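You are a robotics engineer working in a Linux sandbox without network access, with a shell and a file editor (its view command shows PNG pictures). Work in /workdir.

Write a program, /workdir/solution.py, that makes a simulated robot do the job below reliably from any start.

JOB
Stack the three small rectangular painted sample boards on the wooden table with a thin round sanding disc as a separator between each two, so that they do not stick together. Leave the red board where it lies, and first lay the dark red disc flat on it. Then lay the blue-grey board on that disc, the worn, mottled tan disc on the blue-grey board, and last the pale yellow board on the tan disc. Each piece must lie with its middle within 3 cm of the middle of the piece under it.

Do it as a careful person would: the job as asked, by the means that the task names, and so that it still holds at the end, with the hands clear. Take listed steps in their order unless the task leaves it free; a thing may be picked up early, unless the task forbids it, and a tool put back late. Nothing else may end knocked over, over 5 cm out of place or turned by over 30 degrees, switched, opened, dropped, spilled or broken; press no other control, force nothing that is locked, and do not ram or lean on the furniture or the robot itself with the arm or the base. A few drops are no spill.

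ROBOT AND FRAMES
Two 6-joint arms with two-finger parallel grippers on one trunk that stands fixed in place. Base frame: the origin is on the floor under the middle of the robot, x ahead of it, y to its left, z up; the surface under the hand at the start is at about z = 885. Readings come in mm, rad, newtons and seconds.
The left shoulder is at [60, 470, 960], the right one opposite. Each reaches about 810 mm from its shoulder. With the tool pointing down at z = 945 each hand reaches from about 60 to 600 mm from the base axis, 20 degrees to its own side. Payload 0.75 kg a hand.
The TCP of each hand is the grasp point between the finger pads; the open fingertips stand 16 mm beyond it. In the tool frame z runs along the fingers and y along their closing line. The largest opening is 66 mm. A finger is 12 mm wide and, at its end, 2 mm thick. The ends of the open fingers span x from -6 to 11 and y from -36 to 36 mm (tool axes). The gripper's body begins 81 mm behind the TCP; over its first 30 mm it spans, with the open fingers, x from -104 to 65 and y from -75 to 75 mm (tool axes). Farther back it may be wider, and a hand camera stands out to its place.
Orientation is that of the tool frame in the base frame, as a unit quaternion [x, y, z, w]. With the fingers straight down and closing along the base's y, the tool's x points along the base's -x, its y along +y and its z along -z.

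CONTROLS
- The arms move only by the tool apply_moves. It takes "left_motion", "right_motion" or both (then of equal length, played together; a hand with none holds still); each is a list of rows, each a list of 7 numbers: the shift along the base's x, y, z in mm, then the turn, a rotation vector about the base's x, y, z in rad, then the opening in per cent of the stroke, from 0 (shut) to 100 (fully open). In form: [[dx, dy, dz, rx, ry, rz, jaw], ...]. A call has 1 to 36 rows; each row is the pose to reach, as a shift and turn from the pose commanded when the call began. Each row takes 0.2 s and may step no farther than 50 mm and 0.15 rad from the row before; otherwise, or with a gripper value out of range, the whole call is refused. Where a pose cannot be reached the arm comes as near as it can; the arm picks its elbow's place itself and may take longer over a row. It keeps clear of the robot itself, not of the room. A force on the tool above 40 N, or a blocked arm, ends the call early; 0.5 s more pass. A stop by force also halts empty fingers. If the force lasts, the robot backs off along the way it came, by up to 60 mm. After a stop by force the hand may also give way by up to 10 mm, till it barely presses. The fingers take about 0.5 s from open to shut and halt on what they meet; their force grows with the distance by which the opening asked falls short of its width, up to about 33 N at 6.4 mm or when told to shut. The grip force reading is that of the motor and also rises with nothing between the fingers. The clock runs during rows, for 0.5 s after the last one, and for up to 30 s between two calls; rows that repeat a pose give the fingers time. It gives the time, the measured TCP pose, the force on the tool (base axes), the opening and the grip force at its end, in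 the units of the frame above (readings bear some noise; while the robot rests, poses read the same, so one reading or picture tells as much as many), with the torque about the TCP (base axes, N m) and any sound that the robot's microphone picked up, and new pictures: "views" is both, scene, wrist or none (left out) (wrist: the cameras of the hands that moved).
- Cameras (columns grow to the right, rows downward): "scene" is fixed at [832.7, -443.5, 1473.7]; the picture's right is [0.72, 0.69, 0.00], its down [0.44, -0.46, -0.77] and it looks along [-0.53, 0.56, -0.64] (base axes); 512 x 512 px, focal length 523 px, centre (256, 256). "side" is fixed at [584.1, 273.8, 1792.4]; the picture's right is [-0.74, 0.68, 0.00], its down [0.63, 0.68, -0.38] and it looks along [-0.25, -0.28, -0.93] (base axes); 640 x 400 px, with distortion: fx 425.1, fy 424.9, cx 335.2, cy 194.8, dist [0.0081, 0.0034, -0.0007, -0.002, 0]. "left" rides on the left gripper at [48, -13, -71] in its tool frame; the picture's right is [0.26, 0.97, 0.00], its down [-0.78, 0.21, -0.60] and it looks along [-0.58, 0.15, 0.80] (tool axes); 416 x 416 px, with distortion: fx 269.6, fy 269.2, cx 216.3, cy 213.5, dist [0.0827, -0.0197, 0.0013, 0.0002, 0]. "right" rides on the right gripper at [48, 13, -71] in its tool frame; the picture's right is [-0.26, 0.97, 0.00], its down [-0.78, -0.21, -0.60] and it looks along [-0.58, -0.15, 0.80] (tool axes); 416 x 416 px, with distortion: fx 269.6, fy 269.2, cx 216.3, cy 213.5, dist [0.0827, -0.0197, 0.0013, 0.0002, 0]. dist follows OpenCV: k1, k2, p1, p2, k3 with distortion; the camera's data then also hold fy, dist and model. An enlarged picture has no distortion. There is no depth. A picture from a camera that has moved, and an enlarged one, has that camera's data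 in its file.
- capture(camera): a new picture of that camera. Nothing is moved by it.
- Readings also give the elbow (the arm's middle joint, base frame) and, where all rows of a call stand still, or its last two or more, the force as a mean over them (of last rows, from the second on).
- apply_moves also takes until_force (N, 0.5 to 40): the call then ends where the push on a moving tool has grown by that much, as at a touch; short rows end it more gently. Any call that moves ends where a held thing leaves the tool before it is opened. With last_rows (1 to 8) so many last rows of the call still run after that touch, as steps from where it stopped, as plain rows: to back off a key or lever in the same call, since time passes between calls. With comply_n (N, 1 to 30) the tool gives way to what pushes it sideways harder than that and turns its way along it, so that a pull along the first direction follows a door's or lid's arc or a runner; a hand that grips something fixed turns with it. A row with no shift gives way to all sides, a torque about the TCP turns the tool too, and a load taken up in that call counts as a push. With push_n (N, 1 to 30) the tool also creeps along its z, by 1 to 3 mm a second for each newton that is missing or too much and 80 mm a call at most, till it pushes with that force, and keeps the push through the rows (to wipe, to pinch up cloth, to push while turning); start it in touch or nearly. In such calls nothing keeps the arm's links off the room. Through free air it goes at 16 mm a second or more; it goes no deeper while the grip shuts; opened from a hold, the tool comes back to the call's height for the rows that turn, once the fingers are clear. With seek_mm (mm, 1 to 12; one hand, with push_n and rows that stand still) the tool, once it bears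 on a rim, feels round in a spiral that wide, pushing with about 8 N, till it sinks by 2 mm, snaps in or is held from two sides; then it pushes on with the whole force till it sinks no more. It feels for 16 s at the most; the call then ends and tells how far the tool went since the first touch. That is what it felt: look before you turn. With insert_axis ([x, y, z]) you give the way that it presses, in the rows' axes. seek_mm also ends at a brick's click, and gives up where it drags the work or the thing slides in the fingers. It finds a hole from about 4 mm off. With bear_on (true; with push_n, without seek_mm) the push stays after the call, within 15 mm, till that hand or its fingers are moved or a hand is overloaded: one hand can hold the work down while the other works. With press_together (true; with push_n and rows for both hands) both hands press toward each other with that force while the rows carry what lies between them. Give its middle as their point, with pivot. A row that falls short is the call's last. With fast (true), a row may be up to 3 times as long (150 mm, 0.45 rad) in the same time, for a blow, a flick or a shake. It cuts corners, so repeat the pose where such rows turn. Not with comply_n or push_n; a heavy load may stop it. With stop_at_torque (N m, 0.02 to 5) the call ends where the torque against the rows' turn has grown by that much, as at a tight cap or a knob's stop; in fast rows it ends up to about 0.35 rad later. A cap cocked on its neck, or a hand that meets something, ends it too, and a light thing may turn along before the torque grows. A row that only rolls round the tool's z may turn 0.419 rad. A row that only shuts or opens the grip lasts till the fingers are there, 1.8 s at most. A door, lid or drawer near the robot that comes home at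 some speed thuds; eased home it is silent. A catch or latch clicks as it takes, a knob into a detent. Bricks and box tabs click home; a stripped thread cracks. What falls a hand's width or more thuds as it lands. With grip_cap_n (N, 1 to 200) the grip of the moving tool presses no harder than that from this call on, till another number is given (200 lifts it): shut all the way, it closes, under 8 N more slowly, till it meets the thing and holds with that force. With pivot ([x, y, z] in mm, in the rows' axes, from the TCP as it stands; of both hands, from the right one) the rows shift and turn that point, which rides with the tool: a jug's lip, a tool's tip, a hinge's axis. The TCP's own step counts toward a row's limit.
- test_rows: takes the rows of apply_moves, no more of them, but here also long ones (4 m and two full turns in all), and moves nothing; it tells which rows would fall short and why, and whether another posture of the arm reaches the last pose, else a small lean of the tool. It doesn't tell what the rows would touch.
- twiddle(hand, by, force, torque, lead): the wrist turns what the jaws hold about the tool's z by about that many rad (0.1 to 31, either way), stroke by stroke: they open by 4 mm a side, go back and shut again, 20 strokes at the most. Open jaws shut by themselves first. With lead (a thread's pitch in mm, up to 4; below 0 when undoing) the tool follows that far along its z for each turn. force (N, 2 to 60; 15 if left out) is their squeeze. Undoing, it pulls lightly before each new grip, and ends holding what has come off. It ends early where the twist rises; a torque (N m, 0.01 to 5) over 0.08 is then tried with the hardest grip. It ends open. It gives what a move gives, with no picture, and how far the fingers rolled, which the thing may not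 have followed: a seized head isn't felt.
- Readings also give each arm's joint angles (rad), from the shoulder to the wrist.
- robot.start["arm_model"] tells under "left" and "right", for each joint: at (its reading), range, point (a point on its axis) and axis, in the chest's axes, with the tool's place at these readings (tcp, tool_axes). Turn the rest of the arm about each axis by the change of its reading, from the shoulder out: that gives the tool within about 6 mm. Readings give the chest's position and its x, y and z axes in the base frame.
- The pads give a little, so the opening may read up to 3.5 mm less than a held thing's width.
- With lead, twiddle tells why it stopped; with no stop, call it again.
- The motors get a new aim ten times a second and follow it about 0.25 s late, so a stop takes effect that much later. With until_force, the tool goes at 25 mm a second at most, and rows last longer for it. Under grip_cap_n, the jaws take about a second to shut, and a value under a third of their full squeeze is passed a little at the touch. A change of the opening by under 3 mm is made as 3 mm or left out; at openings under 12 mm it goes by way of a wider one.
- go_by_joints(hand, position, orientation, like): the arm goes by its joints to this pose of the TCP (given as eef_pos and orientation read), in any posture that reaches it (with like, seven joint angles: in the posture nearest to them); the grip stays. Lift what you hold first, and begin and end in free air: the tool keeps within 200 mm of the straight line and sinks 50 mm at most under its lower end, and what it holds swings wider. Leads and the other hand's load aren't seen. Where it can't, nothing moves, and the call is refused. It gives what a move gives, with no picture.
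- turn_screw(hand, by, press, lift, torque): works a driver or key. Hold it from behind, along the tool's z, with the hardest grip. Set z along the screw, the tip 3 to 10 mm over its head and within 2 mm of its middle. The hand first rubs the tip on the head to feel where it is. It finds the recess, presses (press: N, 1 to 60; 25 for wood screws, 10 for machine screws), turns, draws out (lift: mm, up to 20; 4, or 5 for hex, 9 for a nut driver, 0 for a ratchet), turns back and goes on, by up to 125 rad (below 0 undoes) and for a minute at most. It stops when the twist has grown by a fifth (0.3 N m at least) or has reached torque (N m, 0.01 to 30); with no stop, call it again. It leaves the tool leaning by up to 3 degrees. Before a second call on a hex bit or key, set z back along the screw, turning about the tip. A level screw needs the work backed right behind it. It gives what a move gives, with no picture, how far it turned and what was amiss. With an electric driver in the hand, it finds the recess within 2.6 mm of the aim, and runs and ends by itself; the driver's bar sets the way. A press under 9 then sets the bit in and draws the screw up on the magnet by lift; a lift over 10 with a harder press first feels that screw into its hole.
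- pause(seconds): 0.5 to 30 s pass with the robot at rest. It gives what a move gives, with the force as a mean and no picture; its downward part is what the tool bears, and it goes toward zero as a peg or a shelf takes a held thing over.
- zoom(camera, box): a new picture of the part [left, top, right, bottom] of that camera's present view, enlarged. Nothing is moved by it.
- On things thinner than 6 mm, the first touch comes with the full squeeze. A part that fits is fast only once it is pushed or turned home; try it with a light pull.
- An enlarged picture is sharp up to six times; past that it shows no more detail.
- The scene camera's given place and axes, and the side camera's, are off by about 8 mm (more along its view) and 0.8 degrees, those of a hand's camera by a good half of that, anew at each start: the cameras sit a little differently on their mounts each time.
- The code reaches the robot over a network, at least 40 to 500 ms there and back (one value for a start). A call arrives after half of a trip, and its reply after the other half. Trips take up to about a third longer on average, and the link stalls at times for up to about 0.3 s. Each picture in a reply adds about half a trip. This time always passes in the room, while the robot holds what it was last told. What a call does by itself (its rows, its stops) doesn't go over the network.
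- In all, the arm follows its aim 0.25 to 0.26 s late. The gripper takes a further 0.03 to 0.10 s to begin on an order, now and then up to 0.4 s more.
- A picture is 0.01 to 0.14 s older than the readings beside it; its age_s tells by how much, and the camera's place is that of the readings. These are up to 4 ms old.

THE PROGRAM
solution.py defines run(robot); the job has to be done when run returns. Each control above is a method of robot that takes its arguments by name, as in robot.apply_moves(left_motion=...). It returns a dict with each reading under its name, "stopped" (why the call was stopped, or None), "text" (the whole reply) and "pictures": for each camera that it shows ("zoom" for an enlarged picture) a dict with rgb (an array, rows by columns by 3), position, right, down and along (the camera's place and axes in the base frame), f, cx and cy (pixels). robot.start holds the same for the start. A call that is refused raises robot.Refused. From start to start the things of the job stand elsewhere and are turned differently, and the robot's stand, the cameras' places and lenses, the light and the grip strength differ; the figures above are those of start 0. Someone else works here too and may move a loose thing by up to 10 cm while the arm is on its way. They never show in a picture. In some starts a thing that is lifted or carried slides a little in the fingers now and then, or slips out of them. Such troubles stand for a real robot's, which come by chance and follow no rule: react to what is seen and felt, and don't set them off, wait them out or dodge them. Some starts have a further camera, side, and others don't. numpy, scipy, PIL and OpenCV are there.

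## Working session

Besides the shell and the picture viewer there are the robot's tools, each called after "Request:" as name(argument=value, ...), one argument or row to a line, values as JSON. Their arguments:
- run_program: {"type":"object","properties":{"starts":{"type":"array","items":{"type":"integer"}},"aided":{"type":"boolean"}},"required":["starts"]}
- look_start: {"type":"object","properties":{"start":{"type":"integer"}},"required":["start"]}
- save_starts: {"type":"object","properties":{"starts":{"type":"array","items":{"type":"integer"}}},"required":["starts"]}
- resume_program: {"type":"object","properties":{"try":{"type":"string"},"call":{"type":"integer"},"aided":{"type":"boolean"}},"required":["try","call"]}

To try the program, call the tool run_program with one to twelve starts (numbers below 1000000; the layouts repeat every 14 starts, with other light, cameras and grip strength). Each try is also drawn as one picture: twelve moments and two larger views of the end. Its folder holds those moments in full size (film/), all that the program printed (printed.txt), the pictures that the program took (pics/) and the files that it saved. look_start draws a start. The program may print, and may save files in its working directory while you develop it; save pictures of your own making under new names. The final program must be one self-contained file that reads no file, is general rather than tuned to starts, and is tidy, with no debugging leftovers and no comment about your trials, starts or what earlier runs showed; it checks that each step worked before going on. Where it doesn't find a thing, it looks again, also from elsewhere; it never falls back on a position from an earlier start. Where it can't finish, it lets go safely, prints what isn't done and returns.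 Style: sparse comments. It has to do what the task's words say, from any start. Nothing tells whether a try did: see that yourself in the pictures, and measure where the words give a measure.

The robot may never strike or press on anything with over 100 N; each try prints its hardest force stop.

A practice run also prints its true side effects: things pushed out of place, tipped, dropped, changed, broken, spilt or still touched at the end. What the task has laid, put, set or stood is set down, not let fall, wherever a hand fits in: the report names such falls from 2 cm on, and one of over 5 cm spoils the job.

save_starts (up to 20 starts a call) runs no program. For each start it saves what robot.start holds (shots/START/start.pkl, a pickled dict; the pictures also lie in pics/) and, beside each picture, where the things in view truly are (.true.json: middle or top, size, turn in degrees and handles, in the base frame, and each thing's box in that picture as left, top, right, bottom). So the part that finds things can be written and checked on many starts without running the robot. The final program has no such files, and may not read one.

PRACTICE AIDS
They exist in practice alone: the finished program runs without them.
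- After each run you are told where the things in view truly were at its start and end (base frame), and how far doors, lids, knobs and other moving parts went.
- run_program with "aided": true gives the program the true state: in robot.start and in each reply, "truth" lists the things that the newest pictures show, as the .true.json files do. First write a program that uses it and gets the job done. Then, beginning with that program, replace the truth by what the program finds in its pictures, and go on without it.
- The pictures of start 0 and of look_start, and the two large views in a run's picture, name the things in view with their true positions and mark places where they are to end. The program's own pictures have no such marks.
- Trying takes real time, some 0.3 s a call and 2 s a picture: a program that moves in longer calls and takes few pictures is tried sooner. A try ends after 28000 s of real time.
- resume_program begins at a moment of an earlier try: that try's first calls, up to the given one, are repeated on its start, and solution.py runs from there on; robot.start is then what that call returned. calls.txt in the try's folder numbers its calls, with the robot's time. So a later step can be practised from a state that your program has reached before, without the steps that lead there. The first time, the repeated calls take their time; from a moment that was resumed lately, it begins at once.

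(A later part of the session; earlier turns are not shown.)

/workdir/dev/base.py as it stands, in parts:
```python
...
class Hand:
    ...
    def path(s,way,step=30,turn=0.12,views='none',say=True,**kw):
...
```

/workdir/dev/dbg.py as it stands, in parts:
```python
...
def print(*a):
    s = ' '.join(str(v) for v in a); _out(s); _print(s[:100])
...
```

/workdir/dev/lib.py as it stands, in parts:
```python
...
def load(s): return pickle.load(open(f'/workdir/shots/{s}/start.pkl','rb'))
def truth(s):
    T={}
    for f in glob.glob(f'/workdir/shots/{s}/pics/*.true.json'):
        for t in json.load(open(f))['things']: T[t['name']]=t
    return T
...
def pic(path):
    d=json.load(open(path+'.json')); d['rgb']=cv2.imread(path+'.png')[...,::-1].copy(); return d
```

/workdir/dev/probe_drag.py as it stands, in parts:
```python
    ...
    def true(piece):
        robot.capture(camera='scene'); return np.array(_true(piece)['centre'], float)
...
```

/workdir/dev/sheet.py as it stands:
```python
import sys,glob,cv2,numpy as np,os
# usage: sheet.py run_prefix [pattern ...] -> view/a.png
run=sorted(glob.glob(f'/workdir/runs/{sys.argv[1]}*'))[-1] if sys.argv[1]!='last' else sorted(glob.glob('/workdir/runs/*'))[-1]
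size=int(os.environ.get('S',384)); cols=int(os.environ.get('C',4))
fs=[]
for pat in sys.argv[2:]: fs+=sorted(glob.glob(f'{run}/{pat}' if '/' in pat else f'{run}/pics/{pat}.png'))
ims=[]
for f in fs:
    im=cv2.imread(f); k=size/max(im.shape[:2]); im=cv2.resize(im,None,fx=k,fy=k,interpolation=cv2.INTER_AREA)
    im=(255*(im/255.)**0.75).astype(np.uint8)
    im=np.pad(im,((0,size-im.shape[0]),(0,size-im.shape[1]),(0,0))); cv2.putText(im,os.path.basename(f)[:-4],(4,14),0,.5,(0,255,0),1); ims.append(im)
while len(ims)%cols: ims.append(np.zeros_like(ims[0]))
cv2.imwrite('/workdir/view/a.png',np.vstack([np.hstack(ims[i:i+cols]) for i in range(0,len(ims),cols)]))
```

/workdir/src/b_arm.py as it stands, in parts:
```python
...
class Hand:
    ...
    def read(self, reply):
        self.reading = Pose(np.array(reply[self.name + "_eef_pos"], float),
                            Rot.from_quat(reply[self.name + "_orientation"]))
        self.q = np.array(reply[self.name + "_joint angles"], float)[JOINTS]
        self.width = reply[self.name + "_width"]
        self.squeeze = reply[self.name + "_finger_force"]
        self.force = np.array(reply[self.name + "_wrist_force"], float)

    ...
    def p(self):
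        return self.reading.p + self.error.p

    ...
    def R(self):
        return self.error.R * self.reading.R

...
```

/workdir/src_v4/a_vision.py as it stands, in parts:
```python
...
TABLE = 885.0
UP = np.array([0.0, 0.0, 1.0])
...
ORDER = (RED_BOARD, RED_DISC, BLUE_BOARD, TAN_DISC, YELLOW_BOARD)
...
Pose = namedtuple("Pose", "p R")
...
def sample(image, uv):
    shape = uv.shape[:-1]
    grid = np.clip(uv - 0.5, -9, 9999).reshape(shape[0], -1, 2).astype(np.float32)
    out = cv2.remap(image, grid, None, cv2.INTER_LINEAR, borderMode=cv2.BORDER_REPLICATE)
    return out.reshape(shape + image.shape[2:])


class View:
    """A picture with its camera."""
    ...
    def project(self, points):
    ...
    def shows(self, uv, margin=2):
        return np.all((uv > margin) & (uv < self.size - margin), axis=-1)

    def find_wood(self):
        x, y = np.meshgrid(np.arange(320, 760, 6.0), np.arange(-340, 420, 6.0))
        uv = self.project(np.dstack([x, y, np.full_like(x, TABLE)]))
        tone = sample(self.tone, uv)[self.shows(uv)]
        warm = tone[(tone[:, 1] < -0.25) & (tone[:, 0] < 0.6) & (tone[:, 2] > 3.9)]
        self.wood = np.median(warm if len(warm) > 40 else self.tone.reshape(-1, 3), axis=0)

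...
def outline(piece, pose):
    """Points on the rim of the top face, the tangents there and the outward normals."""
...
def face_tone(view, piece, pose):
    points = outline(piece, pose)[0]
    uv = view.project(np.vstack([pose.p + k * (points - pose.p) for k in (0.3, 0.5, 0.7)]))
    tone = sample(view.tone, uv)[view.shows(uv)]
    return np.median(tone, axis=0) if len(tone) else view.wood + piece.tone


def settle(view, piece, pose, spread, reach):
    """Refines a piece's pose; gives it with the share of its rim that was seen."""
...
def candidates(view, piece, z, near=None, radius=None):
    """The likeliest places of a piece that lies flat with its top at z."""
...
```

```bash
cd /workdir && grep -n "" runs/034_start501369/log.txt | awk -F: '$1<40 || $1>150' | cut -c1-190 | head -170; ls runs/034_start501369/pics | tr '\n' ' '
```

```text
1:[3 10s]    find red board 0.46 0.88
2:[3 10s]    find dark red disc 0.80 1.00
3:[3 10s]    find blue-grey board 0.69 0.85
4:[3 10s]    find pale yellow board 0.91 0.89
5:[4 10s] height red board 1.07 0.95
6:[5 10s] height dark red disc -1.06 1.00
7:[6 10s] height blue-grey board 1.39 1.00
8:[7 10s] height pale yellow board 4.34 1.00
9:[7 10s]    find red board 0.44 0.85
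10:[7 10s]    find dark red disc 0.80 1.00
11:[7 10s]    find blue-grey board 0.69 0.85
12:[7 10s]    find tan disc 0.41 0.98
13:[7 10s]    find pale yellow board 0.90 0.88
14:[7 10s] start fit [-10.7  -0.3  -0.1] [-1.9  4.1  2.4] (0.97 0.94)
15:[7 10s] start fit [-8.7  2.6  1. ] [ 1.7  2.4 -1.1] (0.03 0.99 0.98)
16:[7 10s] shift [-9.7  1.1  1.2]
17:[10 10s] edge 298.68 8.00 297.43 8.00
18:[11 10s]    find dark red disc 0.79 1.00
19:[11 10s]    find blue-grey board 0.69 0.88
20:[13 10s]    find tan disc 0.94 0.99
21:[13 10s]    find pale yellow board 0.91 0.88
22:[13 10s]    find red board 0.46 0.85
23:[14 10s]    find dark red disc 0.79 0.67
24:[14 10s] review new=[423.1 209.5 886. ] slate=[625.3 170.9 888. ] used=[ 442.2 -116.   886. ] straw=[ 594.5 -174.9  888. ] brick=[485.1  44.5 888. ]
25:[14 10s] stroke [14.  0.  0.] ([320. 195. 887.])
26:[16 26s]    find dark red disc 0.76 0.62
27:[16 26s] hover [-0.3  2.8 52.6] new=[423.  209.4 886. ]
28:[20 32s] press 5.00 [ 2.9 -1.   6.9]
29:[21 34s] press 1.10 [ 1.7 -1.   6.8]
30:[22 34s] press -3.40 [ 1.9 -0.8  7.2]
31:[23 36s] press -3.80 [ 0.7 -0.8 11.7]
32:[24 36s] press -4.30 [-0.1 -0.5 14.4]
33:[25 38s] drag [392.3 197.3 897.5] strain [ -6.9  -0.7 -12.3] [13.3 -8.3  8.2]
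34:[26 40s] drag [350.4 189.  897.7] strain [ -6.6   0.4 -11.6] [11.8 -8.8  5.3]
35:[27 40s]    find dark red disc 0.91 0.60
36:[27 40s] dragged [343.6 194.1 887. ] new=[346.2 189.8 886. ]
37:[28 42s] drag [326.  188.1 897.6] strain [ -6.9   0.9 -12.1] [12.4 -8.7  6.8]
38:[31 47s]    find dark red disc 0.78 0.66
39:[31 47s] at edge 22.56 new=[321.5 189.9 886. ]
151:[148 231s] hover [-0.6 -2.6 51.8] used=None
152:While at the tan disc: the tan disc has moved.
153:[152 236s]    find tan disc 0.93 0.99
154:[152 236s]    find pale yellow board 0.91 0.88
155:[152 236s]    find blue-grey board 0.69 0.90
156:[153 236s]    find tan disc 0.43 1.00
157:[153 236s] review new=[492.3  47.  892. ] slate=[492.5  44.9 896. ] used=[ 435.1 -119.1  886. ] straw=[ 594.5 -174.9  888. ] brick=[486.2  44.4 888. ]
158:[153 236s] stroke [14.  0.  0.] ([ 317.1 -165.   887. ])
159:[156 244s]    wrist look used=None
160:[156 244s] hover [-1.2 -3.3 54.4] used=None
161:While at the tan disc: the tan disc has moved.
162:[160 249s]    find tan disc 0.93 0.99
163:[160 249s]    find pale yellow board 0.91 0.88
164:[160 249s]    find blue-grey board 0.69 0.90
165:[161 249s]    find tan disc 0.43 1.00
166:[161 249s] review new=[492.2  47.  892. ] slate=[492.4  44.9 896. ] used=[ 435.1 -119.1  886. ] straw=[ 594.5 -174.9  888. ] brick=[486.1  44.4 888. ]
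167:[161 249s] stroke [14.  0.  0.] ([ 317.1 -165.   887. ])
168:[164 256s]    find tan disc 0.40 0.73
169:[164 256s]    wrist look used=[ 432.8 -119.3  886. ]
170:[164 256s] hover [-2.4 -1.3 52. ] used=[ 432.8 -119.3  886. ]
171:[168 263s] press 5.40 [1.4 2.4 5.8]
172:[169 264s] press 1.60 [1.3 2.6 6.3]
173:[170 265s] press -1.60 [-0.2  0.2  7.1]
174:[171 266s] press -1.70 [ 1.4  3.2 10.4]
175:[172 267s] press -2.20 [ 2.3  3.5 14.8]
176:[173 268s] drag [ 395.5 -137.3  899.5] strain [ -3.8  -1.6 -12.2] [11.7 12.3  4.9]
177:[174 270s] drag [ 346.2 -158.5  899.2] strain [ -3.6  -3.3 -12.7] [ 9.8 12.6  7.1]
178:[176 270s]    wrist look used=None
179:[176 270s] dragged [ 337.9 -162.9  887. ] used=None
180:While at the tan disc: the tan disc did not follow the fingertips.
181:[180 275s]    find tan disc 0.94 0.85
182:[180 275s]    find pale yellow board 0.91 0.88
183:[180 275s]    find blue-grey board 0.69 0.90
184:[181 275s] review new=[492.3  47.  892. ] slate=[492.5  44.9 896. ] used=[ 349.9 -159.   886. ] straw=[ 594.5 -174.9  888. ] brick=[486.2  44.4 888. ]
185:[181 275s] stroke [71.8 13.1 -2. ] ([ 317.1 -165.   887. ])
186:[184 280s]    find tan disc 0.64 0.45
187:[184 280s]    wrist look used=[ 339.  -164.4  886. ]
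188:[184 280s] hover [-115.6  -33.7   98.2] used=[ 339.  -164.4  886. ]
189:While at the tan disc: the tan disc has moved.
190:[188 283s]    find tan disc 0.94 0.86
191:[188 283s]    find pale yellow board 0.91 0.88
192:[188 283s]    find blue-grey board 0.69 0.90
193:[189 283s] review new=[492.3  47.  892. ] slate=[492.5  44.9 896. ] used=[ 349.8 -159.   886. ] straw=[ 594.5 -174.9  888. ] brick=[486.2  44.4 888. ]
194:[189 283s] stroke [71.8 13.2 -2. ] ([ 317.1 -165.   887. ])
195:[192 288s]    find tan disc 0.62 0.43
196:[192 288s]    wrist look used=[ 339.  -163.8  886. ]
197:[192 288s] hover [-117.   -31.2  100.1] used=[ 339.  -163.8  886. ]
198:While at the tan disc: the tan disc has moved.
199:[196 292s]    find tan disc 0.94 0.88
200:[196 292s]    find pale yellow board 0.91 0.86
201:[196 292s]    find blue-grey board 0.69 0.90
202:[197 292s] review new=[492.3  47.  892. ] slate=[492.5  44.9 896. ] used=[ 349.8 -159.1  886. ] straw=[ 594.5 -174.9  888. ] brick=[486.2  44.4 888. ]
203:[197 292s] stroke [71.8 12.9 -2. ] ([ 317.1 -165.   887. ])
204:[200 297s]    find tan disc 0.62 0.44
205:[200 297s]    wrist look used=None
206:[200 297s] hover [-114.1  -31.3   98.2] used=None
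207:While at the tan disc: the tan disc has moved.
208:[204 300s]    find tan disc 0.94 0.86
209:[204 300s]    find pale yellow board 0.91 0.86
210:[204 300s]    find blue-grey board 0.69 0.90
211:[205 300s] review new=[492.3  47.  892. ] slate=[492.5  44.9 896. ] used=[ 349.8 -159.1  886. ] straw=[ 594.5 -174.9  888. ] brick=[486.2  44.4 888. ]
212:[205 300s] stroke [71.8 13.  -2. ] ([ 317.1 -165.   887. ])
213:[208 305s]    find tan disc 0.63 0.45
214:[208 305s]    wrist look used=[ 339.3 -164.6  886. ]
215:[208 305s] hover [-115.9  -32.4   98.4] used=[ 339.3 -164.6  886. ]
216:While at the tan disc: the tan disc has moved.
217:[212 309s]    find tan disc 0.94 0.84
218:[212 309s]    find pale yellow board 0.91 0.88
219:[212 309s]    find blue-grey board 0.69 0.90
220:[213 309s] review new=[492.3  47.  892. ] slate=[492.5  44.9 896. ] used=[ 349.8 -159.1  886. ] straw=[ 594.5 -174.9  888. ] brick=[486.2  44.4 888. ]
221:[213 309s] stroke [71.8 12.9 -2. ] ([ 317.1 -165.   887. ])
222:[216 314s]    find tan disc 0.65 0.44
223:[216 314s]    wrist look used=[ 339.  -164.2  886. ]
224:[216 314s] hover [-115.4  -32.4   99.7] used=[ 339.  -164.2  886. ]
225:While at the tan disc: the tan disc has moved.
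226:[220 318s]    find tan disc 0.94 0.85
227:[220 318s]    find pale yellow board 0.91 0.88
228:[220 318s]    find blue-grey board 0.69 0.90
229:[221 318s] review new=[492.3  47.  892. ] slate=[492.5  44.9 896. ] used=[ 349.8 -159.   886. ] straw=[ 594.5 -174.9  888. ] brick=[486.2  44.4 888. ]
230:[221 318s] stroke [71.8 13.1 -2. ] ([ 317.1 -165.   887. ])
231:[224 324s]    find tan disc 0.68 0.46
232:[224 324s]    wrist look used=[ 339.6 -164.5  886. ]
233:[224 324s] hover [-119.1  -33.9   95.5] used=[ 339.6 -164.5  886. ]
234:While at the tan disc: the tan disc has moved.
235:[228 326s]    find tan disc 0.94 0.86
236:[228 326s]    find pale yellow board 0.91 0.88
237:[228 326s]    find blue-grey board 0.69 0.90
238:[229 326s] review new=[492.2  47.  892. ] slate=[492.4  44.9 896. ] used=[ 349.8 -159.1  886. ] straw=[ 594.5 -174.9  888. ] brick=[486.1  44.4 888. ]
239:Stopped: the tan disc could not be laid in 12 tries. Not stacked: tan disc, pale yellow board.
000_left.json 000_left.png 000_right.json 000_right.png 000_scene.json 000_scene.png 000_side.json 000_side.png 005_scene.json 005_scene.png 006_zoom.json 006_zoom.png 007_zoom.json 007_zoom.png 008_zoom.json 008_zoom.png 009_zoom.json 009_zoom.png 010_scene.json 010_scene.png 011_zoom.json 011_zoom.png 012_zoom.json 012_zoom.png 013_scene.json 013_scene.png 014_zoom.json 014_zoom.png 015_side.json 015_side.png 016_zoom.json 016_zoom.png 019_zoom.json 019_zoom.png 032_zoom.json 032_zoom.png 037_zoom.json 037_zoom.png 038_left.json 038_left.png 041_left.json 041_left.png 048_zoom.json 048_zoom.png 051_zoom.json 051_zoom.png 053_zoom.json 053_zoom.png 064_scene.json 064_scene.png 065_zoom.json 065_zoom.png 066_side.json 066_side.png 067_zoom.json 067_zoom.png 070_zoom.json 070_zoom.png 089_zoom.json 089_zoom.png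 094_zoom.json 094_zoom.png 096_scene.json 096_scene.png 097_zoom.json 097_zoom.png 098_side.json 098_side.png 099_zoom.json 099_zoom.png 101_zoom.json 101_zoom.png 112_zoom.json 112_zoom.png 117_zoom.json 117_zoom.png 118_left.json 118_left.png 120_left.json 120_left.png 127_zoom.json 127_zoom.png 129_zoom.json 129_zoom.png 132_zoom.json 132_zoom.png 141_scene.json 141_scene.png 142_zoom.json 142_zoom.png 143_side.json 143_side.png 144_zoom.json 144_zoom.png 146_zoom.json 146_zoom.png 147_right.json 147_right.png 150_scene.json 150_scene.png 151_zoom.json 151_zoom.png 152_side.json 152_side.png 153_zoom.json 153_zoom.png 155_zoom.json 155_zoom.png 156_right.json 156_right.png 159_scene.json 159_scene.png 160_zoom.json 160_zoom.png 161_side.json 161_side.png 162_zoom.json 162_zoom.png 164_zoom.json 164_zoom.png 165_right.json 165_right.png 168_scene.json 168_scene.png 169_zoom.json 169_zoom.png 170_side.json 170_side.png 171_zoom.json 171_zoom.png 173_zoom.json 173_zoom.png 174_right.json 174_right.png 177_scene.json 177_scene.png 178_zoom.json 178_zoom.png 179_side.json 179_side.png 180_zoom.json 180_zoom.png 182_zoom.json 182_zoom.png 183_right.json 183_right.png 186_scene.json 186_scene.png 187_zoom.json 187_zoom.png 188_side.json 188_side.png 189_zoom.json 189_zoom.png 191_zoom.json 191_zoom.png 192_right.json 192_right.png 204_zoom.json 204_zoom.png 205_right.json 205_right.png 207_scene.json 207_scene.png 208_zoom.json 208_zoom.png 209_side.json 209_side.png 210_zoom.json 210_zoom.png 212_zoom.json 212_zoom.png 213_right.json 213_right.png 215_scene.json 215_scene.png 216_zoom.json 216_zoom.png 217_side.json 217_side.png 218_zoom.json 218_zoom.png 220_zoom.json 220_zoom.png 221_right.json 221_right.png 223_scene.json 223_scene.png 224_zoom.json 224_zoom.png 225_side.json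 225_side.png 226_zoom.json 226_zoom.png 228_zoom.json 228_zoom.png 229_right.json 229_right.png 231_scene.json 231_scene.png 232_zoom.json 232_zoom.png 233_side.json 233_side.png 234_zoom.json 234_zoom.png 236_zoom.json 236_zoom.png 237_right.json 237_right.png 239_scene.json 239_scene.png 240_zoom.json 240_zoom.png 241_side.json 241_side.png 242_zoom.json 242_zoom.png 244_zoom.json 244_zoom.png 245_right.json 245_right.png 247_scene.json 247_scene.png 248_zoom.json 248_zoom.png 249_side.json 249_side.png 250_zoom.json 250_zoom.png 252_zoom.json 252_zoom.png 253_right.json 253_right.png 255_scene.json 255_scene.png 256_zoom.json 256_zoom.png 257_side.json 257_side.png 258_zoom.json 258_zoom.png 
```

```bash
cd /workdir && S=400 C=4 python3 dev/sheet.py 034_start501369 005_scene 143_side 144_zoom 146_zoom 147_right 182_zoom 191_zoom 192_right
```

```text
(no output)
```

View /workdir/view/a.png

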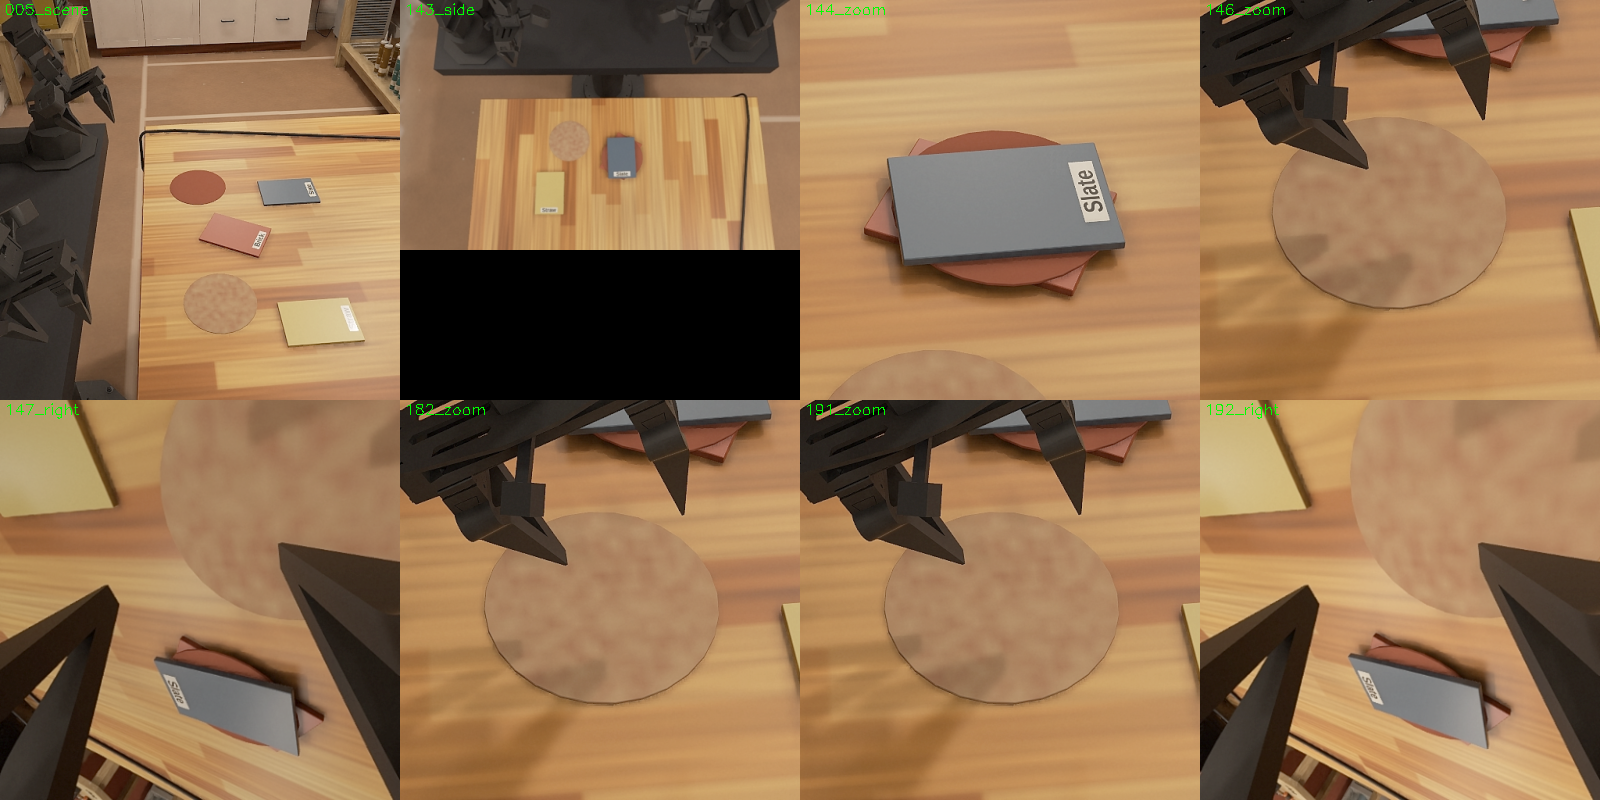

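```bash
cd /workdir && cat dev/lib.py && cat > dev/t_tone.py <<'E'
import sys,re,os; sys.path.insert(0,'/workdir/dev')
from lib import *
from multiprocessing import Pool
cv2.setNumThreads(1)
exec(open('/workdir/src/a_vision.py').read()+open('/workdir/src/b_arm.py').read()+open('/workdir/src/c_job.py').read())
def log(*a,**k): pass
np.set_printoptions(precision=2,suppress=True,linewidth=200)
N=['brick','new','slate','used','straw']
def layout(s):
    T=json.load(open(f'/workdir/shots/{s%14}/pics/000_scene.true.json'))['things']+json.load(open(f'/workdir/shots/{s%14}/pics/000_right.true.json'))['things']+json.load(open(f'/workdir/shots/{s%14}/pics/000_left.true.json'))['things']
    P={}
    for piece,n in zip(ORDER,N):
        t=[t for t in T if t['name'].startswith(n)][0]; P[piece]=Pose(np.array([*t['centre'][:2],TABLE+piece.thick]),Rot.from_rotvec(np.radians(t['yaw']+90)*UP))
    return P
D={}
for d in sorted(glob.glob('/workdir/runs/0*_start*')):
    f=[p for p in sorted(glob.glob(d+'/pics/*_scene.png')) if not os.path.basename(p).startswith('000') and int(os.path.basename(p)[:3])<8]
    if f and os.path.exists(d+'/log.txt') and 'shift' in open(d+'/log.txt').read(): D[int(d.split('start')[1])]=f[0][:-4]
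def one(s):
    v=View(pic(D[s])); v.find_wood(); P=layout(s); out=[]
    for piece in ORDER:
        c=list(candidates(v,piece,P[piece].p[2],P[piece].p,45)); 
        if not c: out.append([np.nan]*5); continue
        pose,sup=settle(v,piece,c[0][0],(6,6,0,0,0,.08),5)
        out.append([*(face_tone(v,piece,pose)-v.wood),c[0][1],sup])
    return s,v.wood,np.array(out)
if __name__=='__main__':
    with Pool(2) as p: R=p.map(one,sorted(D))
    pickle.dump(R,open('/workdir/dev/tone.pkl','wb'))
    A=np.array([r[2] for r in R]); print(len(A)); W=np.array([r[1] for r in R]); print('wood',W.mean(0),W.std(0))
    for k,piece in enumerate(ORDER):
        print(piece.name,piece.tone,'\n mean',np.nanmean(A[:,k],0),'sd',np.nanstd(A[:,k],0),'\n min',np.nanmin(A[:,k],0),'max',np.nanmax(A[:,k],0))
        for i in np.argsort(A[:,k,3])[:4]: print('    ',R[i][0],A[i,k],W[i])
E
python3 dev/t_tone.py
```

```text
import pickle,json,glob,numpy as np,cv2
def load(s): return pickle.load(open(f'/workdir/shots/{s}/start.pkl','rb'))
def truth(s):
    T={}
    for f in glob.glob(f'/workdir/shots/{s}/pics/*.true.json'):
        for t in json.load(open(f))['things']: T[t['name']]=t
    return T
def project(p,P):
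    P=np.asarray(P,float); d=P-np.asarray(p['position'])
    z=d@np.asarray(p['along']); x=d@np.asarray(p['right'])/z; y=d@np.asarray(p['down'])/z
    if p.get('dist') is not None:
        k1,k2,p1,p2,k3=p['dist']; r=x*x+y*y; g=1+k1*r+k2*r*r+k3*r**3
        x,y=x*g+2*p1*x*y+p2*(r+2*x*x),y*g+p1*(r+2*y*y)+2*p2*x*y
    return np.stack([p['cx']+p['f']*x,p['cy']+p.get('fy',p['f'])*y],-1)
def top(p,z,x0=0,x1=800,y0=-600,y1=600,s=2.0):
    X,Y=np.meshgrid(np.arange(x0,x1,s),np.arange(y0,y1,s),indexing='ij')
    uv=project(p,np.stack([X,Y,np.full_like(X,z,dtype=float)],-1)).astype(np.float32)
    return cv2.remap(p['rgb'],uv[...,0]-.5,uv[...,1]-.5,cv2.INTER_LINEAR)
def pic(path):
    d=json.load(open(path+'.json')); d['rgb']=cv2.imread(path+'.png')[...,::-1].copy(); return d
51
wood [ 0.29 -0.54  4.89] [0.04 0.06 0.08]
red board (0.39, 0.21, -0.3) 
 mean [ 0.37  0.21 -0.28  0.82  0.82] sd [0.06 0.03 0.06 0.11 0.1 ] 
 min [ 0.18  0.14 -0.36  0.44  0.57] max [ 0.42  0.29 -0.1   0.92  0.97]
     512241 [ 0.22  0.29 -0.1   0.44  0.84] [ 0.28 -0.52  5.04]
     501369 [ 0.18  0.23 -0.1   0.46  0.88] [ 0.29 -0.43  4.94]
     510882 [ 0.26  0.27 -0.18  0.58  0.76] [ 0.27 -0.49  4.84]
     7007 [ 0.31  0.24 -0.22  0.62  0.75] [ 0.17 -0.43  5.01]
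dark red disc (0.35, 0.24, -0.38) 
 mean [ 0.35  0.22 -0.39  0.95  0.95] sd [0.02 0.04 0.03 0.04 0.11] 
 min [ 0.32  0.07 -0.51  0.8   0.59] max [ 0.4   0.28 -0.34  0.98  1.  ]
     501369 [ 0.38  0.07 -0.51  0.8   1.  ] [ 0.29 -0.43  4.94]
     140008 [ 0.38  0.12 -0.45  0.8   1.  ] [ 0.22 -0.42  4.96]
     140005 [ 0.4   0.12 -0.45  0.84  1.  ] [ 0.27 -0.49  4.92]
     512241 [ 0.35  0.21 -0.37  0.9   1.  ] [ 0.28 -0.52  5.04]
blue-grey board (-0.39, 0.64, -0.25) 
 mean [-0.38  0.62 -0.25  0.89  0.91] sd [0.05 0.06 0.08 0.08 0.11] 
 min [-0.44  0.44 -0.33  0.58  0.6 ] max [-0.24  0.7   0.06  0.95  1.  ]
     140008 [-0.28  0.45  0.01  0.58  0.88] [ 0.22 -0.42  4.96]
     140005 [-0.24  0.46  0.06  0.59  0.86] [ 0.27 -0.49  4.92]
     501369 [-0.3   0.44 -0.17  0.69  0.85] [ 0.29 -0.43  4.94]
     512241 [-0.33  0.56 -0.11  0.78  1.  ] [ 0.28 -0.52  5.04]
tan disc (-0.02, 0.24, 0.0) 
 mean [-0.01  0.21 -0.02  0.88  0.92] sd [0.02 0.04 0.03 0.11 0.08] 
 min [-0.03  0.06 -0.13  0.4   0.67] max [0.03 0.27 0.05 0.97 1.  ]
     501369 [ 0.03  0.06 -0.13  0.4   0.99] [ 0.29 -0.43  4.94]
     140008 [ 0.02  0.1  -0.06  0.59  0.9 ] [ 0.22 -0.42  4.96]
     140005 [ 0.02  0.11 -0.07  0.64  0.8 ] [ 0.27 -0.49  4.92]
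     512241 [-0.01  0.19 -0.01  0.7   0.96] [ 0.28 -0.52  5.04]
pale yellow board (-0.17, 0.05, 0.17) 
 mean [-0.16  0.04  0.16  0.91  0.93] sd [0.01 0.04 0.03 0.04 0.13] 
 min [-0.18 -0.05  0.09  0.81  0.49] max [-0.12  0.11  0.25  0.95  1.  ]
     512241 [-0.16  0.05  0.17  0.81  0.77] [ 0.28 -0.52  5.04]
     140008 [-0.12 -0.03  0.12  0.81  0.73] [ 0.22 -0.42  4.96]
     140005 [-0.13 -0.04  0.1   0.83  1.  ] [ 0.27 -0.49  4.92]
     27 [-0.13 -0.05  0.09  0.84  1.  ] [ 0.3  -0.53  4.83]
```

Request:
save_starts(
  starts=[600000,600001,600002,600003,600004,600005,600006,600007,600008,600009,600010,600011,600012,600013,600014,600015,600016,600017,600018,600019],
)

```text
shots/600000: start.pkl, pics/000_scene.true.json, pics/000_right.true.json, pics/000_left.true.json, pics/000_side.true.json
shots/600001: start.pkl, pics/000_scene.true.json, pics/000_right.true.json, pics/000_left.true.json, pics/000_side.true.json
shots/600002: start.pkl, pics/000_scene.true.json, pics/000_right.true.json, pics/000_left.true.json, pics/000_side.true.json
shots/600003: start.pkl, pics/000_scene.true.json, pics/000_right.true.json, pics/000_left.true.json, pics/000_side.true.json
shots/600004: start.pkl, pics/000_scene.true.json, pics/000_right.true.json, pics/000_left.true.json, pics/000_side.true.json
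shots/600005: start.pkl, pics/000_scene.true.json, pics/000_right.true.json, pics/000_left.true.json, pics/000_side.true.json
shots/600006: start.pkl, pics/000_scene.true.json, pics/000_right.true.json, pics/000_left.true.json, pics/000_side.true.json
shots/600007: start.pkl, pics/000_scene.true.json, pics/000_right.true.json, pics/000_left.true.json, pics/000_side.true.json
shots/600008: start.pkl, pics/000_scene.true.json, pics/000_right.true.json, pics/000_left.true.json, pics/000_side.true.json
shots/600009: start.pkl, pics/000_scene.true.json, pics/000_right.true.json, pics/000_left.true.json, pics/000_side.true.json
shots/600010: start.pkl, pics/000_scene.true.json, pics/000_right.true.json, pics/000_left.true.json, pics/000_side.true.json
shots/600011: start.pkl, pics/000_scene.true.json, pics/000_right.true.json, pics/000_left.true.json, pics/000_side.true.json
shots/600012: start.pkl, pics/000_scene.true.json, pics/000_right.true.json, pics/000_left.true.json, pics/000_side.true.json
shots/600013: start.pkl, pics/000_scene.true.json, pics/000_right.true.json, pics/000_left.true.json, pics/000_side.true.json
shots/600014: start.pkl, pics/000_scene.true.json, pics/000_right.true.json, pics/000_left.true.json, pics/000_side.true.json
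shots/600015: start.pkl, pics/000_scene.true.json, pics/000_right.true.json, pics/000_left.true.json, pics/000_side.true.json
shots/600016: start.pkl, pics/000_scene.true.json, pics/000_right.true.json, pics/000_left.true.json, pics/000_side.true.json
shots/600017: start.pkl, pics/000_scene.true.json, pics/000_right.true.json, pics/000_left.true.json, pics/000_side.true.json
shots/600018: start.pkl, pics/000_scene.true.json, pics/000_right.true.json, pics/000_left.true.json, pics/000_side.true.json
shots/600019: start.pkl, pics/000_scene.true.json, pics/000_right.true.json, pics/000_left.true.json, pics/000_side.true.json
```

Request:
save_starts(
  starts=[600020,600021,600022,600023,600024,600025,600026,600027,600028,600029,600030,600031,600032,600033,600034,600035,600036,600037,600038,600039],
)

```text
shots/600020: start.pkl, pics/000_scene.true.json, pics/000_right.true.json, pics/000_left.true.json, pics/000_side.true.json
shots/600021: start.pkl, pics/000_scene.true.json, pics/000_right.true.json, pics/000_left.true.json, pics/000_side.true.json
shots/600022: start.pkl, pics/000_scene.true.json, pics/000_right.true.json, pics/000_left.true.json, pics/000_side.true.json
shots/600023: start.pkl, pics/000_scene.true.json, pics/000_right.true.json, pics/000_left.true.json, pics/000_side.true.json
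shots/600024: start.pkl, pics/000_scene.true.json, pics/000_right.true.json, pics/000_left.true.json, pics/000_side.true.json
shots/600025: start.pkl, pics/000_scene.true.json, pics/000_right.true.json, pics/000_left.true.json, pics/000_side.true.json
shots/600026: start.pkl, pics/000_scene.true.json, pics/000_right.true.json, pics/000_left.true.json, pics/000_side.true.json
shots/600027: start.pkl, pics/000_scene.true.json, pics/000_right.true.json, pics/000_left.true.json, pics/000_side.true.json
shots/600028: start.pkl, pics/000_scene.true.json, pics/000_right.true.json, pics/000_left.true.json, pics/000_side.true.json
shots/600029: start.pkl, pics/000_scene.true.json, pics/000_right.true.json, pics/000_left.true.json, pics/000_side.true.json
shots/600030: start.pkl, pics/000_scene.true.json, pics/000_right.true.json, pics/000_left.true.json, pics/000_side.true.json
shots/600031: start.pkl, pics/000_scene.true.json, pics/000_right.true.json, pics/000_left.true.json, pics/000_side.true.json
shots/600032: start.pkl, pics/000_scene.true.json, pics/000_right.true.json, pics/000_left.true.json, pics/000_side.true.json
shots/600033: start.pkl, pics/000_scene.true.json, pics/000_right.true.json, pics/000_left.true.json, pics/000_side.true.json
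shots/600034: start.pkl, pics/000_scene.true.json, pics/000_right.true.json, pics/000_left.true.json, pics/000_side.true.json
shots/600035: start.pkl, pics/000_scene.true.json, pics/000_right.true.json, pics/000_left.true.json, pics/000_side.true.json
shots/600036: start.pkl, pics/000_scene.true.json, pics/000_right.true.json, pics/000_left.true.json, pics/000_side.true.json
shots/600037: start.pkl, pics/000_scene.true.json, pics/000_right.true.json, pics/000_left.true.json, pics/000_side.true.json
shots/600038: start.pkl, pics/000_scene.true.json, pics/000_right.true.json, pics/000_left.true.json, pics/000_side.true.json
shots/600039: start.pkl, pics/000_scene.true.json, pics/000_right.true.json, pics/000_left.true.json, pics/000_side.true.json
```

Request:
save_starts(
  starts=[600040,600041,600042,600043,600044,600045,600046,600047,600048,600049,600050,600051,600052,600053,600054,600055,600056,600057,600058,600059],
)

```text
shots/600040: start.pkl, pics/000_scene.true.json, pics/000_right.true.json, pics/000_left.true.json, pics/000_side.true.json
shots/600041: start.pkl, pics/000_scene.true.json, pics/000_right.true.json, pics/000_left.true.json, pics/000_side.true.json
shots/600042: start.pkl, pics/000_scene.true.json, pics/000_right.true.json, pics/000_left.true.json, pics/000_side.true.json
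shots/600043: start.pkl, pics/000_scene.true.json, pics/000_right.true.json, pics/000_left.true.json, pics/000_side.true.json
shots/600044: start.pkl, pics/000_scene.true.json, pics/000_right.true.json, pics/000_left.true.json, pics/000_side.true.json
shots/600045: start.pkl, pics/000_scene.true.json, pics/000_right.true.json, pics/000_left.true.json, pics/000_side.true.json
shots/600046: start.pkl, pics/000_scene.true.json, pics/000_right.true.json, pics/000_left.true.json, pics/000_side.true.json
shots/600047: start.pkl, pics/000_scene.true.json, pics/000_right.true.json, pics/000_left.true.json, pics/000_side.true.json
shots/600048: start.pkl, pics/000_scene.true.json, pics/000_right.true.json, pics/000_left.true.json, pics/000_side.true.json
shots/600049: start.pkl, pics/000_scene.true.json, pics/000_right.true.json, pics/000_left.true.json, pics/000_side.true.json
shots/600050: start.pkl, pics/000_scene.true.json, pics/000_right.true.json, pics/000_left.true.json, pics/000_side.true.json
shots/600051: start.pkl, pics/000_scene.true.json, pics/000_right.true.json, pics/000_left.true.json, pics/000_side.true.json
shots/600052: start.pkl, pics/000_scene.true.json, pics/000_right.true.json, pics/000_left.true.json, pics/000_side.true.json
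shots/600053: start.pkl, pics/000_scene.true.json, pics/000_right.true.json, pics/000_left.true.json, pics/000_side.true.json
shots/600054: start.pkl, pics/000_scene.true.json, pics/000_right.true.json, pics/000_left.true.json, pics/000_side.true.json
shots/600055: start.pkl, pics/000_scene.true.json, pics/000_right.true.json, pics/000_left.true.json, pics/000_side.true.json
shots/600056: start.pkl, pics/000_scene.true.json, pics/000_right.true.json, pics/000_left.true.json, pics/000_side.true.json
shots/600057: start.pkl, pics/000_scene.true.json, pics/000_right.true.json, pics/000_left.true.json, pics/000_side.true.json
shots/600058: start.pkl, pics/000_scene.true.json, pics/000_right.true.json, pics/000_left.true.json, pics/000_side.true.json
shots/600059: start.pkl, pics/000_scene.true.json, pics/000_right.true.json, pics/000_left.true.json, pics/000_side.true.json
```

Request:
save_starts(
  starts=[600060,600061,600062,600063,600064,600065,600066,600067,600068,600069,600070,600071,600072,600073,600074,600075,600076,600077,600078,600079],
)

```text
shots/600060: start.pkl, pics/000_scene.true.json, pics/000_right.true.json, pics/000_left.true.json, pics/000_side.true.json
shots/600061: start.pkl, pics/000_scene.true.json, pics/000_right.true.json, pics/000_left.true.json, pics/000_side.true.json
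shots/600062: start.pkl, pics/000_scene.true.json, pics/000_right.true.json, pics/000_left.true.json, pics/000_side.true.json
shots/600063: start.pkl, pics/000_scene.true.json, pics/000_right.true.json, pics/000_left.true.json, pics/000_side.true.json
shots/600064: start.pkl, pics/000_scene.true.json, pics/000_right.true.json, pics/000_left.true.json, pics/000_side.true.json
shots/600065: start.pkl, pics/000_scene.true.json, pics/000_right.true.json, pics/000_left.true.json, pics/000_side.true.json
shots/600066: start.pkl, pics/000_scene.true.json, pics/000_right.true.json, pics/000_left.true.json, pics/000_side.true.json
shots/600067: start.pkl, pics/000_scene.true.json, pics/000_right.true.json, pics/000_left.true.json, pics/000_side.true.json
shots/600068: start.pkl, pics/000_scene.true.json, pics/000_right.true.json, pics/000_left.true.json, pics/000_side.true.json
shots/600069: start.pkl, pics/000_scene.true.json, pics/000_right.true.json, pics/000_left.true.json, pics/000_side.true.json
shots/600070: start.pkl, pics/000_scene.true.json, pics/000_right.true.json, pics/000_left.true.json, pics/000_side.true.json
shots/600071: start.pkl, pics/000_scene.true.json, pics/000_right.true.json, pics/000_left.true.json, pics/000_side.true.json
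shots/600072: start.pkl, pics/000_scene.true.json, pics/000_right.true.json, pics/000_left.true.json, pics/000_side.true.json
shots/600073: start.pkl, pics/000_scene.true.json, pics/000_right.true.json, pics/000_left.true.json, pics/000_side.true.json
shots/600074: start.pkl, pics/000_scene.true.json, pics/000_right.true.json, pics/000_left.true.json, pics/000_side.true.json
shots/600075: start.pkl, pics/000_scene.true.json, pics/000_right.true.json, pics/000_left.true.json, pics/000_side.true.json
shots/600076: start.pkl, pics/000_scene.true.json, pics/000_right.true.json, pics/000_left.true.json, pics/000_side.true.json
shots/600077: start.pkl, pics/000_scene.true.json, pics/000_right.true.json, pics/000_left.true.json, pics/000_side.true.json
shots/600078: start.pkl, pics/000_scene.true.json, pics/000_right.true.json, pics/000_left.true.json, pics/000_side.true.json
shots/600079: start.pkl, pics/000_scene.true.json, pics/000_right.true.json, pics/000_left.true.json, pics/000_side.true.json
```

Request:
save_starts(
  starts=[600080,600081,600082,600083,600084,600085,600086,600087,600088,600089,600090,600091,600092,600093,600094,600095,600096,600097,600098,600099],
)

```text
shots/600080: start.pkl, pics/000_scene.true.json, pics/000_right.true.json, pics/000_left.true.json, pics/000_side.true.json
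shots/600081: start.pkl, pics/000_scene.true.json, pics/000_right.true.json, pics/000_left.true.json, pics/000_side.true.json
shots/600082: start.pkl, pics/000_scene.true.json, pics/000_right.true.json, pics/000_left.true.json, pics/000_side.true.json
shots/600083: start.pkl, pics/000_scene.true.json, pics/000_right.true.json, pics/000_left.true.json, pics/000_side.true.json
shots/600084: start.pkl, pics/000_scene.true.json, pics/000_right.true.json, pics/000_left.true.json, pics/000_side.true.json
shots/600085: start.pkl, pics/000_scene.true.json, pics/000_right.true.json, pics/000_left.true.json, pics/000_side.true.json
shots/600086: start.pkl, pics/000_scene.true.json, pics/000_right.true.json, pics/000_left.true.json, pics/000_side.true.json
shots/600087: start.pkl, pics/000_scene.true.json, pics/000_right.true.json, pics/000_left.true.json, pics/000_side.true.json
shots/600088: start.pkl, pics/000_scene.true.json, pics/000_right.true.json, pics/000_left.true.json, pics/000_side.true.json
shots/600089: start.pkl, pics/000_scene.true.json, pics/000_right.true.json, pics/000_left.true.json, pics/000_side.true.json
shots/600090: start.pkl, pics/000_scene.true.json, pics/000_right.true.json, pics/000_left.true.json, pics/000_side.true.json
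shots/600091: start.pkl, pics/000_scene.true.json, pics/000_right.true.json, pics/000_left.true.json, pics/000_side.true.json
shots/600092: start.pkl, pics/000_scene.true.json, pics/000_right.true.json, pics/000_left.true.json, pics/000_side.true.json
shots/600093: start.pkl, pics/000_scene.true.json, pics/000_right.true.json, pics/000_left.true.json, pics/000_side.true.json
shots/600094: start.pkl, pics/000_scene.true.json, pics/000_right.true.json, pics/000_left.true.json, pics/000_side.true.json
shots/600095: start.pkl, pics/000_scene.true.json, pics/000_right.true.json, pics/000_left.true.json, pics/000_side.true.json
shots/600096: start.pkl, pics/000_scene.true.json, pics/000_right.true.json, pics/000_left.true.json, pics/000_side.true.json
shots/600097: start.pkl, pics/000_scene.true.json, pics/000_right.true.json, pics/000_left.true.json, pics/000_side.true.json
shots/600098: start.pkl, pics/000_scene.true.json, pics/000_right.true.json, pics/000_left.true.json, pics/000_side.true.json
shots/600099: start.pkl, pics/000_scene.true.json, pics/000_right.true.json, pics/000_left.true.json, pics/000_side.true.json
```

Request:
save_starts(
  starts=[600100,600101,600102,600103,600104,600105,600106,600107,600108,600109,600110,600111,600112,600113,600114,600115,501369,512241,140008,140005],
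)

```text
shots/600100: start.pkl, pics/000_scene.true.json, pics/000_right.true.json, pics/000_left.true.json, pics/000_side.true.json
shots/600101: start.pkl, pics/000_scene.true.json, pics/000_right.true.json, pics/000_left.true.json, pics/000_side.true.json
shots/600102: start.pkl, pics/000_scene.true.json, pics/000_right.true.json, pics/000_left.true.json, pics/000_side.true.json
shots/600103: start.pkl, pics/000_scene.true.json, pics/000_right.true.json, pics/000_left.true.json, pics/000_side.true.json
shots/600104: start.pkl, pics/000_scene.true.json, pics/000_right.true.json, pics/000_left.true.json, pics/000_side.true.json
shots/600105: start.pkl, pics/000_scene.true.json, pics/000_right.true.json, pics/000_left.true.json, pics/000_side.true.json
shots/600106: start.pkl, pics/000_scene.true.json, pics/000_right.true.json, pics/000_left.true.json, pics/000_side.true.json
shots/600107: start.pkl, pics/000_scene.true.json, pics/000_right.true.json, pics/000_left.true.json, pics/000_side.true.json
shots/600108: start.pkl, pics/000_scene.true.json, pics/000_right.true.json, pics/000_left.true.json, pics/000_side.true.json
shots/600109: start.pkl, pics/000_scene.true.json, pics/000_right.true.json, pics/000_left.true.json, pics/000_side.true.json
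shots/600110: start.pkl, pics/000_scene.true.json, pics/000_right.true.json, pics/000_left.true.json, pics/000_side.true.json
shots/600111: start.pkl, pics/000_scene.true.json, pics/000_right.true.json, pics/000_left.true.json, pics/000_side.true.json
shots/600112: start.pkl, pics/000_scene.true.json, pics/000_right.true.json, pics/000_left.true.json, pics/000_side.true.json
shots/600113: start.pkl, pics/000_scene.true.json, pics/000_right.true.json, pics/000_left.true.json, pics/000_side.true.json
shots/600114: start.pkl, pics/000_scene.true.json, pics/000_right.true.json, pics/000_left.true.json, pics/000_side.true.json
shots/600115: start.pkl, pics/000_scene.true.json, pics/000_right.true.json, pics/000_left.true.json, pics/000_side.true.json
shots/501369: start.pkl, pics/000_scene.true.json, pics/000_right.true.json, pics/000_left.true.json, pics/000_side.true.json
shots/512241: start.pkl, pics/000_scene.true.json, pics/000_right.true.json, pics/000_left.true.json, pics/000_side.true.json
shots/140008: start.pkl, pics/000_scene.true.json, pics/000_right.true.json, pics/000_left.true.json, pics/000_side.true.json
shots/140005: start.pkl, pics/000_scene.true.json, pics/000_right.true.json, pics/000_left.true.json, pics/000_side.true.json
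```

```bash
cd /workdir; ls shots | wc -l; df -h /workdir | tail -1
```

```text
134
/dev/vda        252G  4.4G   77G   6% /
```

```bash
cd /workdir && cat > dev/t_tone2.py <<'E'
import sys,re,os; sys.path.insert(0,'/workdir/dev')
from lib import *
from multiprocessing import Pool
cv2.setNumThreads(1)
exec(open('/workdir/src/a_vision.py').read()+open('/workdir/src/b_arm.py').read()+open('/workdir/src/c_job.py').read())
def log(*a,**k): pass
np.set_printoptions(precision=2,suppress=True,linewidth=200)
N=['brick','new','slate','used','straw']
def layout(s):
    T=list(truth(s%14).values())
    P={}
    for piece,n in zip(ORDER,N):
        t=[t for t in T if t['name'].startswith(n)][0]; P[piece]=Pose(np.array([*t['centre'][:2],TABLE+piece.thick]),Rot.from_rotvec(np.radians(t['yaw']+90)*UP))
    return P
STARTS=sorted(int(s) for s in os.listdir('/workdir/shots'))
def one(s):
    S=load(s); P=layout(s); res={}
    for cam in ('scene','side','left','right'):
        if cam not in S['pictures']: continue
        v=View(S['pictures'][cam]); v.find_wood(); out=[]
        for piece in ORDER:
            pts=outline(piece,P[piece])[0]; uv=v.project(np.vstack([P[piece].p+k*(pts-P[piece].p) for k in (.15,.3,.45)]))
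            t=sample(v.tone,uv); ok=v.shows(uv)&(t[:,2]>v.wood[2]-.8)
            out.append([*(np.median(t[ok],axis=0)-v.wood),ok.mean()] if ok.mean()>.8 else [np.nan]*4)
        res[cam]=(v.wood,np.array(out))
    return res
if __name__=='__main__':
    with Pool(2) as p: R=p.map(one,STARTS)
    pickle.dump((STARTS,R),open('/workdir/dev/tone2.pkl','wb'))
    for cam in ('scene','side','left','right'):
        ss=[s for s,r in zip(STARTS,R) if cam in r]; A=np.array([r[cam][1] for r in R if cam in r]); W=np.array([r[cam][0] for r in R if cam in r]); print('=====',cam,len(A),W.mean(0),W.std(0))
        for k,piece in enumerate(ORDER):
            far=np.linalg.norm((A[:,k,:3]-piece.tone)*piece.weight,axis=1); ok=np.isfinite(far)
            if not ok.any(): continue
            print(piece.name,ok.sum(),'median',np.nanmedian(A[:,k,:3],0),'far pct',np.nanpercentile(far,[50,90,97,100]))
            if cam=='scene':
                for i in np.argsort(-np.nan_to_num(far))[:5]: print('      ',ss[i],A[i,k,:3],W[i])
E
python3 dev/t_tone2.py
```

```text
===== scene 134 [ 0.29 -0.54  4.88] [0.03 0.05 0.1 ]
red board 134 median [ 0.4   0.2  -0.32] far pct [0.03 0.06 0.14 0.25]
       512241 [ 0.15  0.19 -0.09] [ 0.28 -0.52  5.04]
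       501369 [ 0.17  0.22 -0.09] [ 0.3  -0.43  4.93]
       600014 [ 0.24  0.3  -0.12] [ 0.29 -0.55  4.67]
       600023 [ 0.24  0.3  -0.14] [ 0.34 -0.57  4.83]
       600101 [ 0.27  0.28 -0.15] [ 0.33 -0.59  4.88]
dark red disc 134 median [ 0.34  0.21 -0.41] far pct [0.03 0.05 0.08 0.12]
       501369 [ 0.38  0.07 -0.54] [ 0.3  -0.43  4.93]
       140005 [ 0.4   0.12 -0.47] [ 0.27 -0.49  4.92]
       140008 [ 0.39  0.11 -0.48] [ 0.22 -0.42  4.95]
       600070 [ 0.37  0.11 -0.48] [ 0.27 -0.47  5.04]
       600034 [ 0.37  0.13 -0.48] [ 0.28 -0.49  4.95]
blue-grey board 134 median [-0.4   0.62 -0.28] far pct [0.03 0.07 0.14 0.19]
       140005 [-0.24  0.46  0.08] [ 0.27 -0.49  4.92]
       140008 [-0.28  0.45  0.01] [ 0.22 -0.42  4.95]
       600070 [-0.29  0.45  0.03] [ 0.27 -0.47  5.04]
       501369 [-0.31  0.43 -0.15] [ 0.3  -0.43  4.93]
       600034 [-0.3   0.48 -0.03] [ 0.28 -0.49  4.95]
tan disc 134 median [-0.01  0.2  -0.01] far pct [0.05 0.09 0.17 0.25]
       501369 [ 0.03  0.06 -0.12] [ 0.3  -0.43  4.93]
       140008 [ 0.02  0.1  -0.05] [ 0.22 -0.42  4.95]
       600070 [ 0.02  0.1  -0.08] [ 0.27 -0.47  5.04]
       140005 [ 0.02  0.11 -0.06] [ 0.27 -0.49  4.92]
       600034 [ 0.02  0.12 -0.1 ] [ 0.28 -0.49  4.95]
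pale yellow board 134 median [-0.16  0.03  0.16] far pct [0.03 0.06 0.09 0.16]
       512241 [-0.08  0.02  0.09] [ 0.28 -0.52  5.04]
       140008 [-0.13 -0.04  0.12] [ 0.22 -0.42  4.95]
       140005 [-0.13 -0.04  0.1 ] [ 0.27 -0.49  4.92]
       600070 [-0.14 -0.06  0.11] [ 0.27 -0.47  5.04]
       600103 [-0.13  0.    0.11] [ 0.26 -0.55  4.93]
===== side 134 [ 0.29 -0.52  4.89] [0.03 0.04 0.08]
red board 134 median [ 0.39  0.18 -0.32] far pct [0.03 0.04 0.07 0.2 ]
dark red disc 128 median [ 0.36  0.2  -0.42] far pct [0.03 0.06 0.08 0.12]
blue-grey board 134 median [-0.37  0.59 -0.23] far pct [0.04 0.08 0.14 0.2 ]
tan disc 128 median [-0.    0.19 -0.02] far pct [0.07 0.11 0.17 0.22]
pale yellow board 134 median [-0.16  0.    0.14] far pct [0.04 0.08 0.11 0.14]
===== left 134 [ 0.27 -0.48  4.93] [0.03 0.05 0.09]
red board 19 median [ 0.34  0.18 -0.28] far pct [0.05 0.08 0.1  0.13]
dark red disc 126 median [ 0.36  0.17 -0.45] far pct [0.05 0.07 0.08 0.09]
blue-grey board 130 median [-0.32  0.53 -0.2 ] far pct [0.08 0.12 0.23 0.41]
===== right 134 [ 0.29 -0.49  4.89] [0.03 0.04 0.09]
red board 3 median [ 0.17  0.31 -0.05] far pct [0.24 0.26 0.26 0.26]
tan disc 134 median [-0.01  0.16 -0.02] far pct [0.11 0.13 0.13 0.15]
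pale yellow board 133 median [-0.16  0.01  0.17] far pct [0.03 0.06 0.07 0.08]
```

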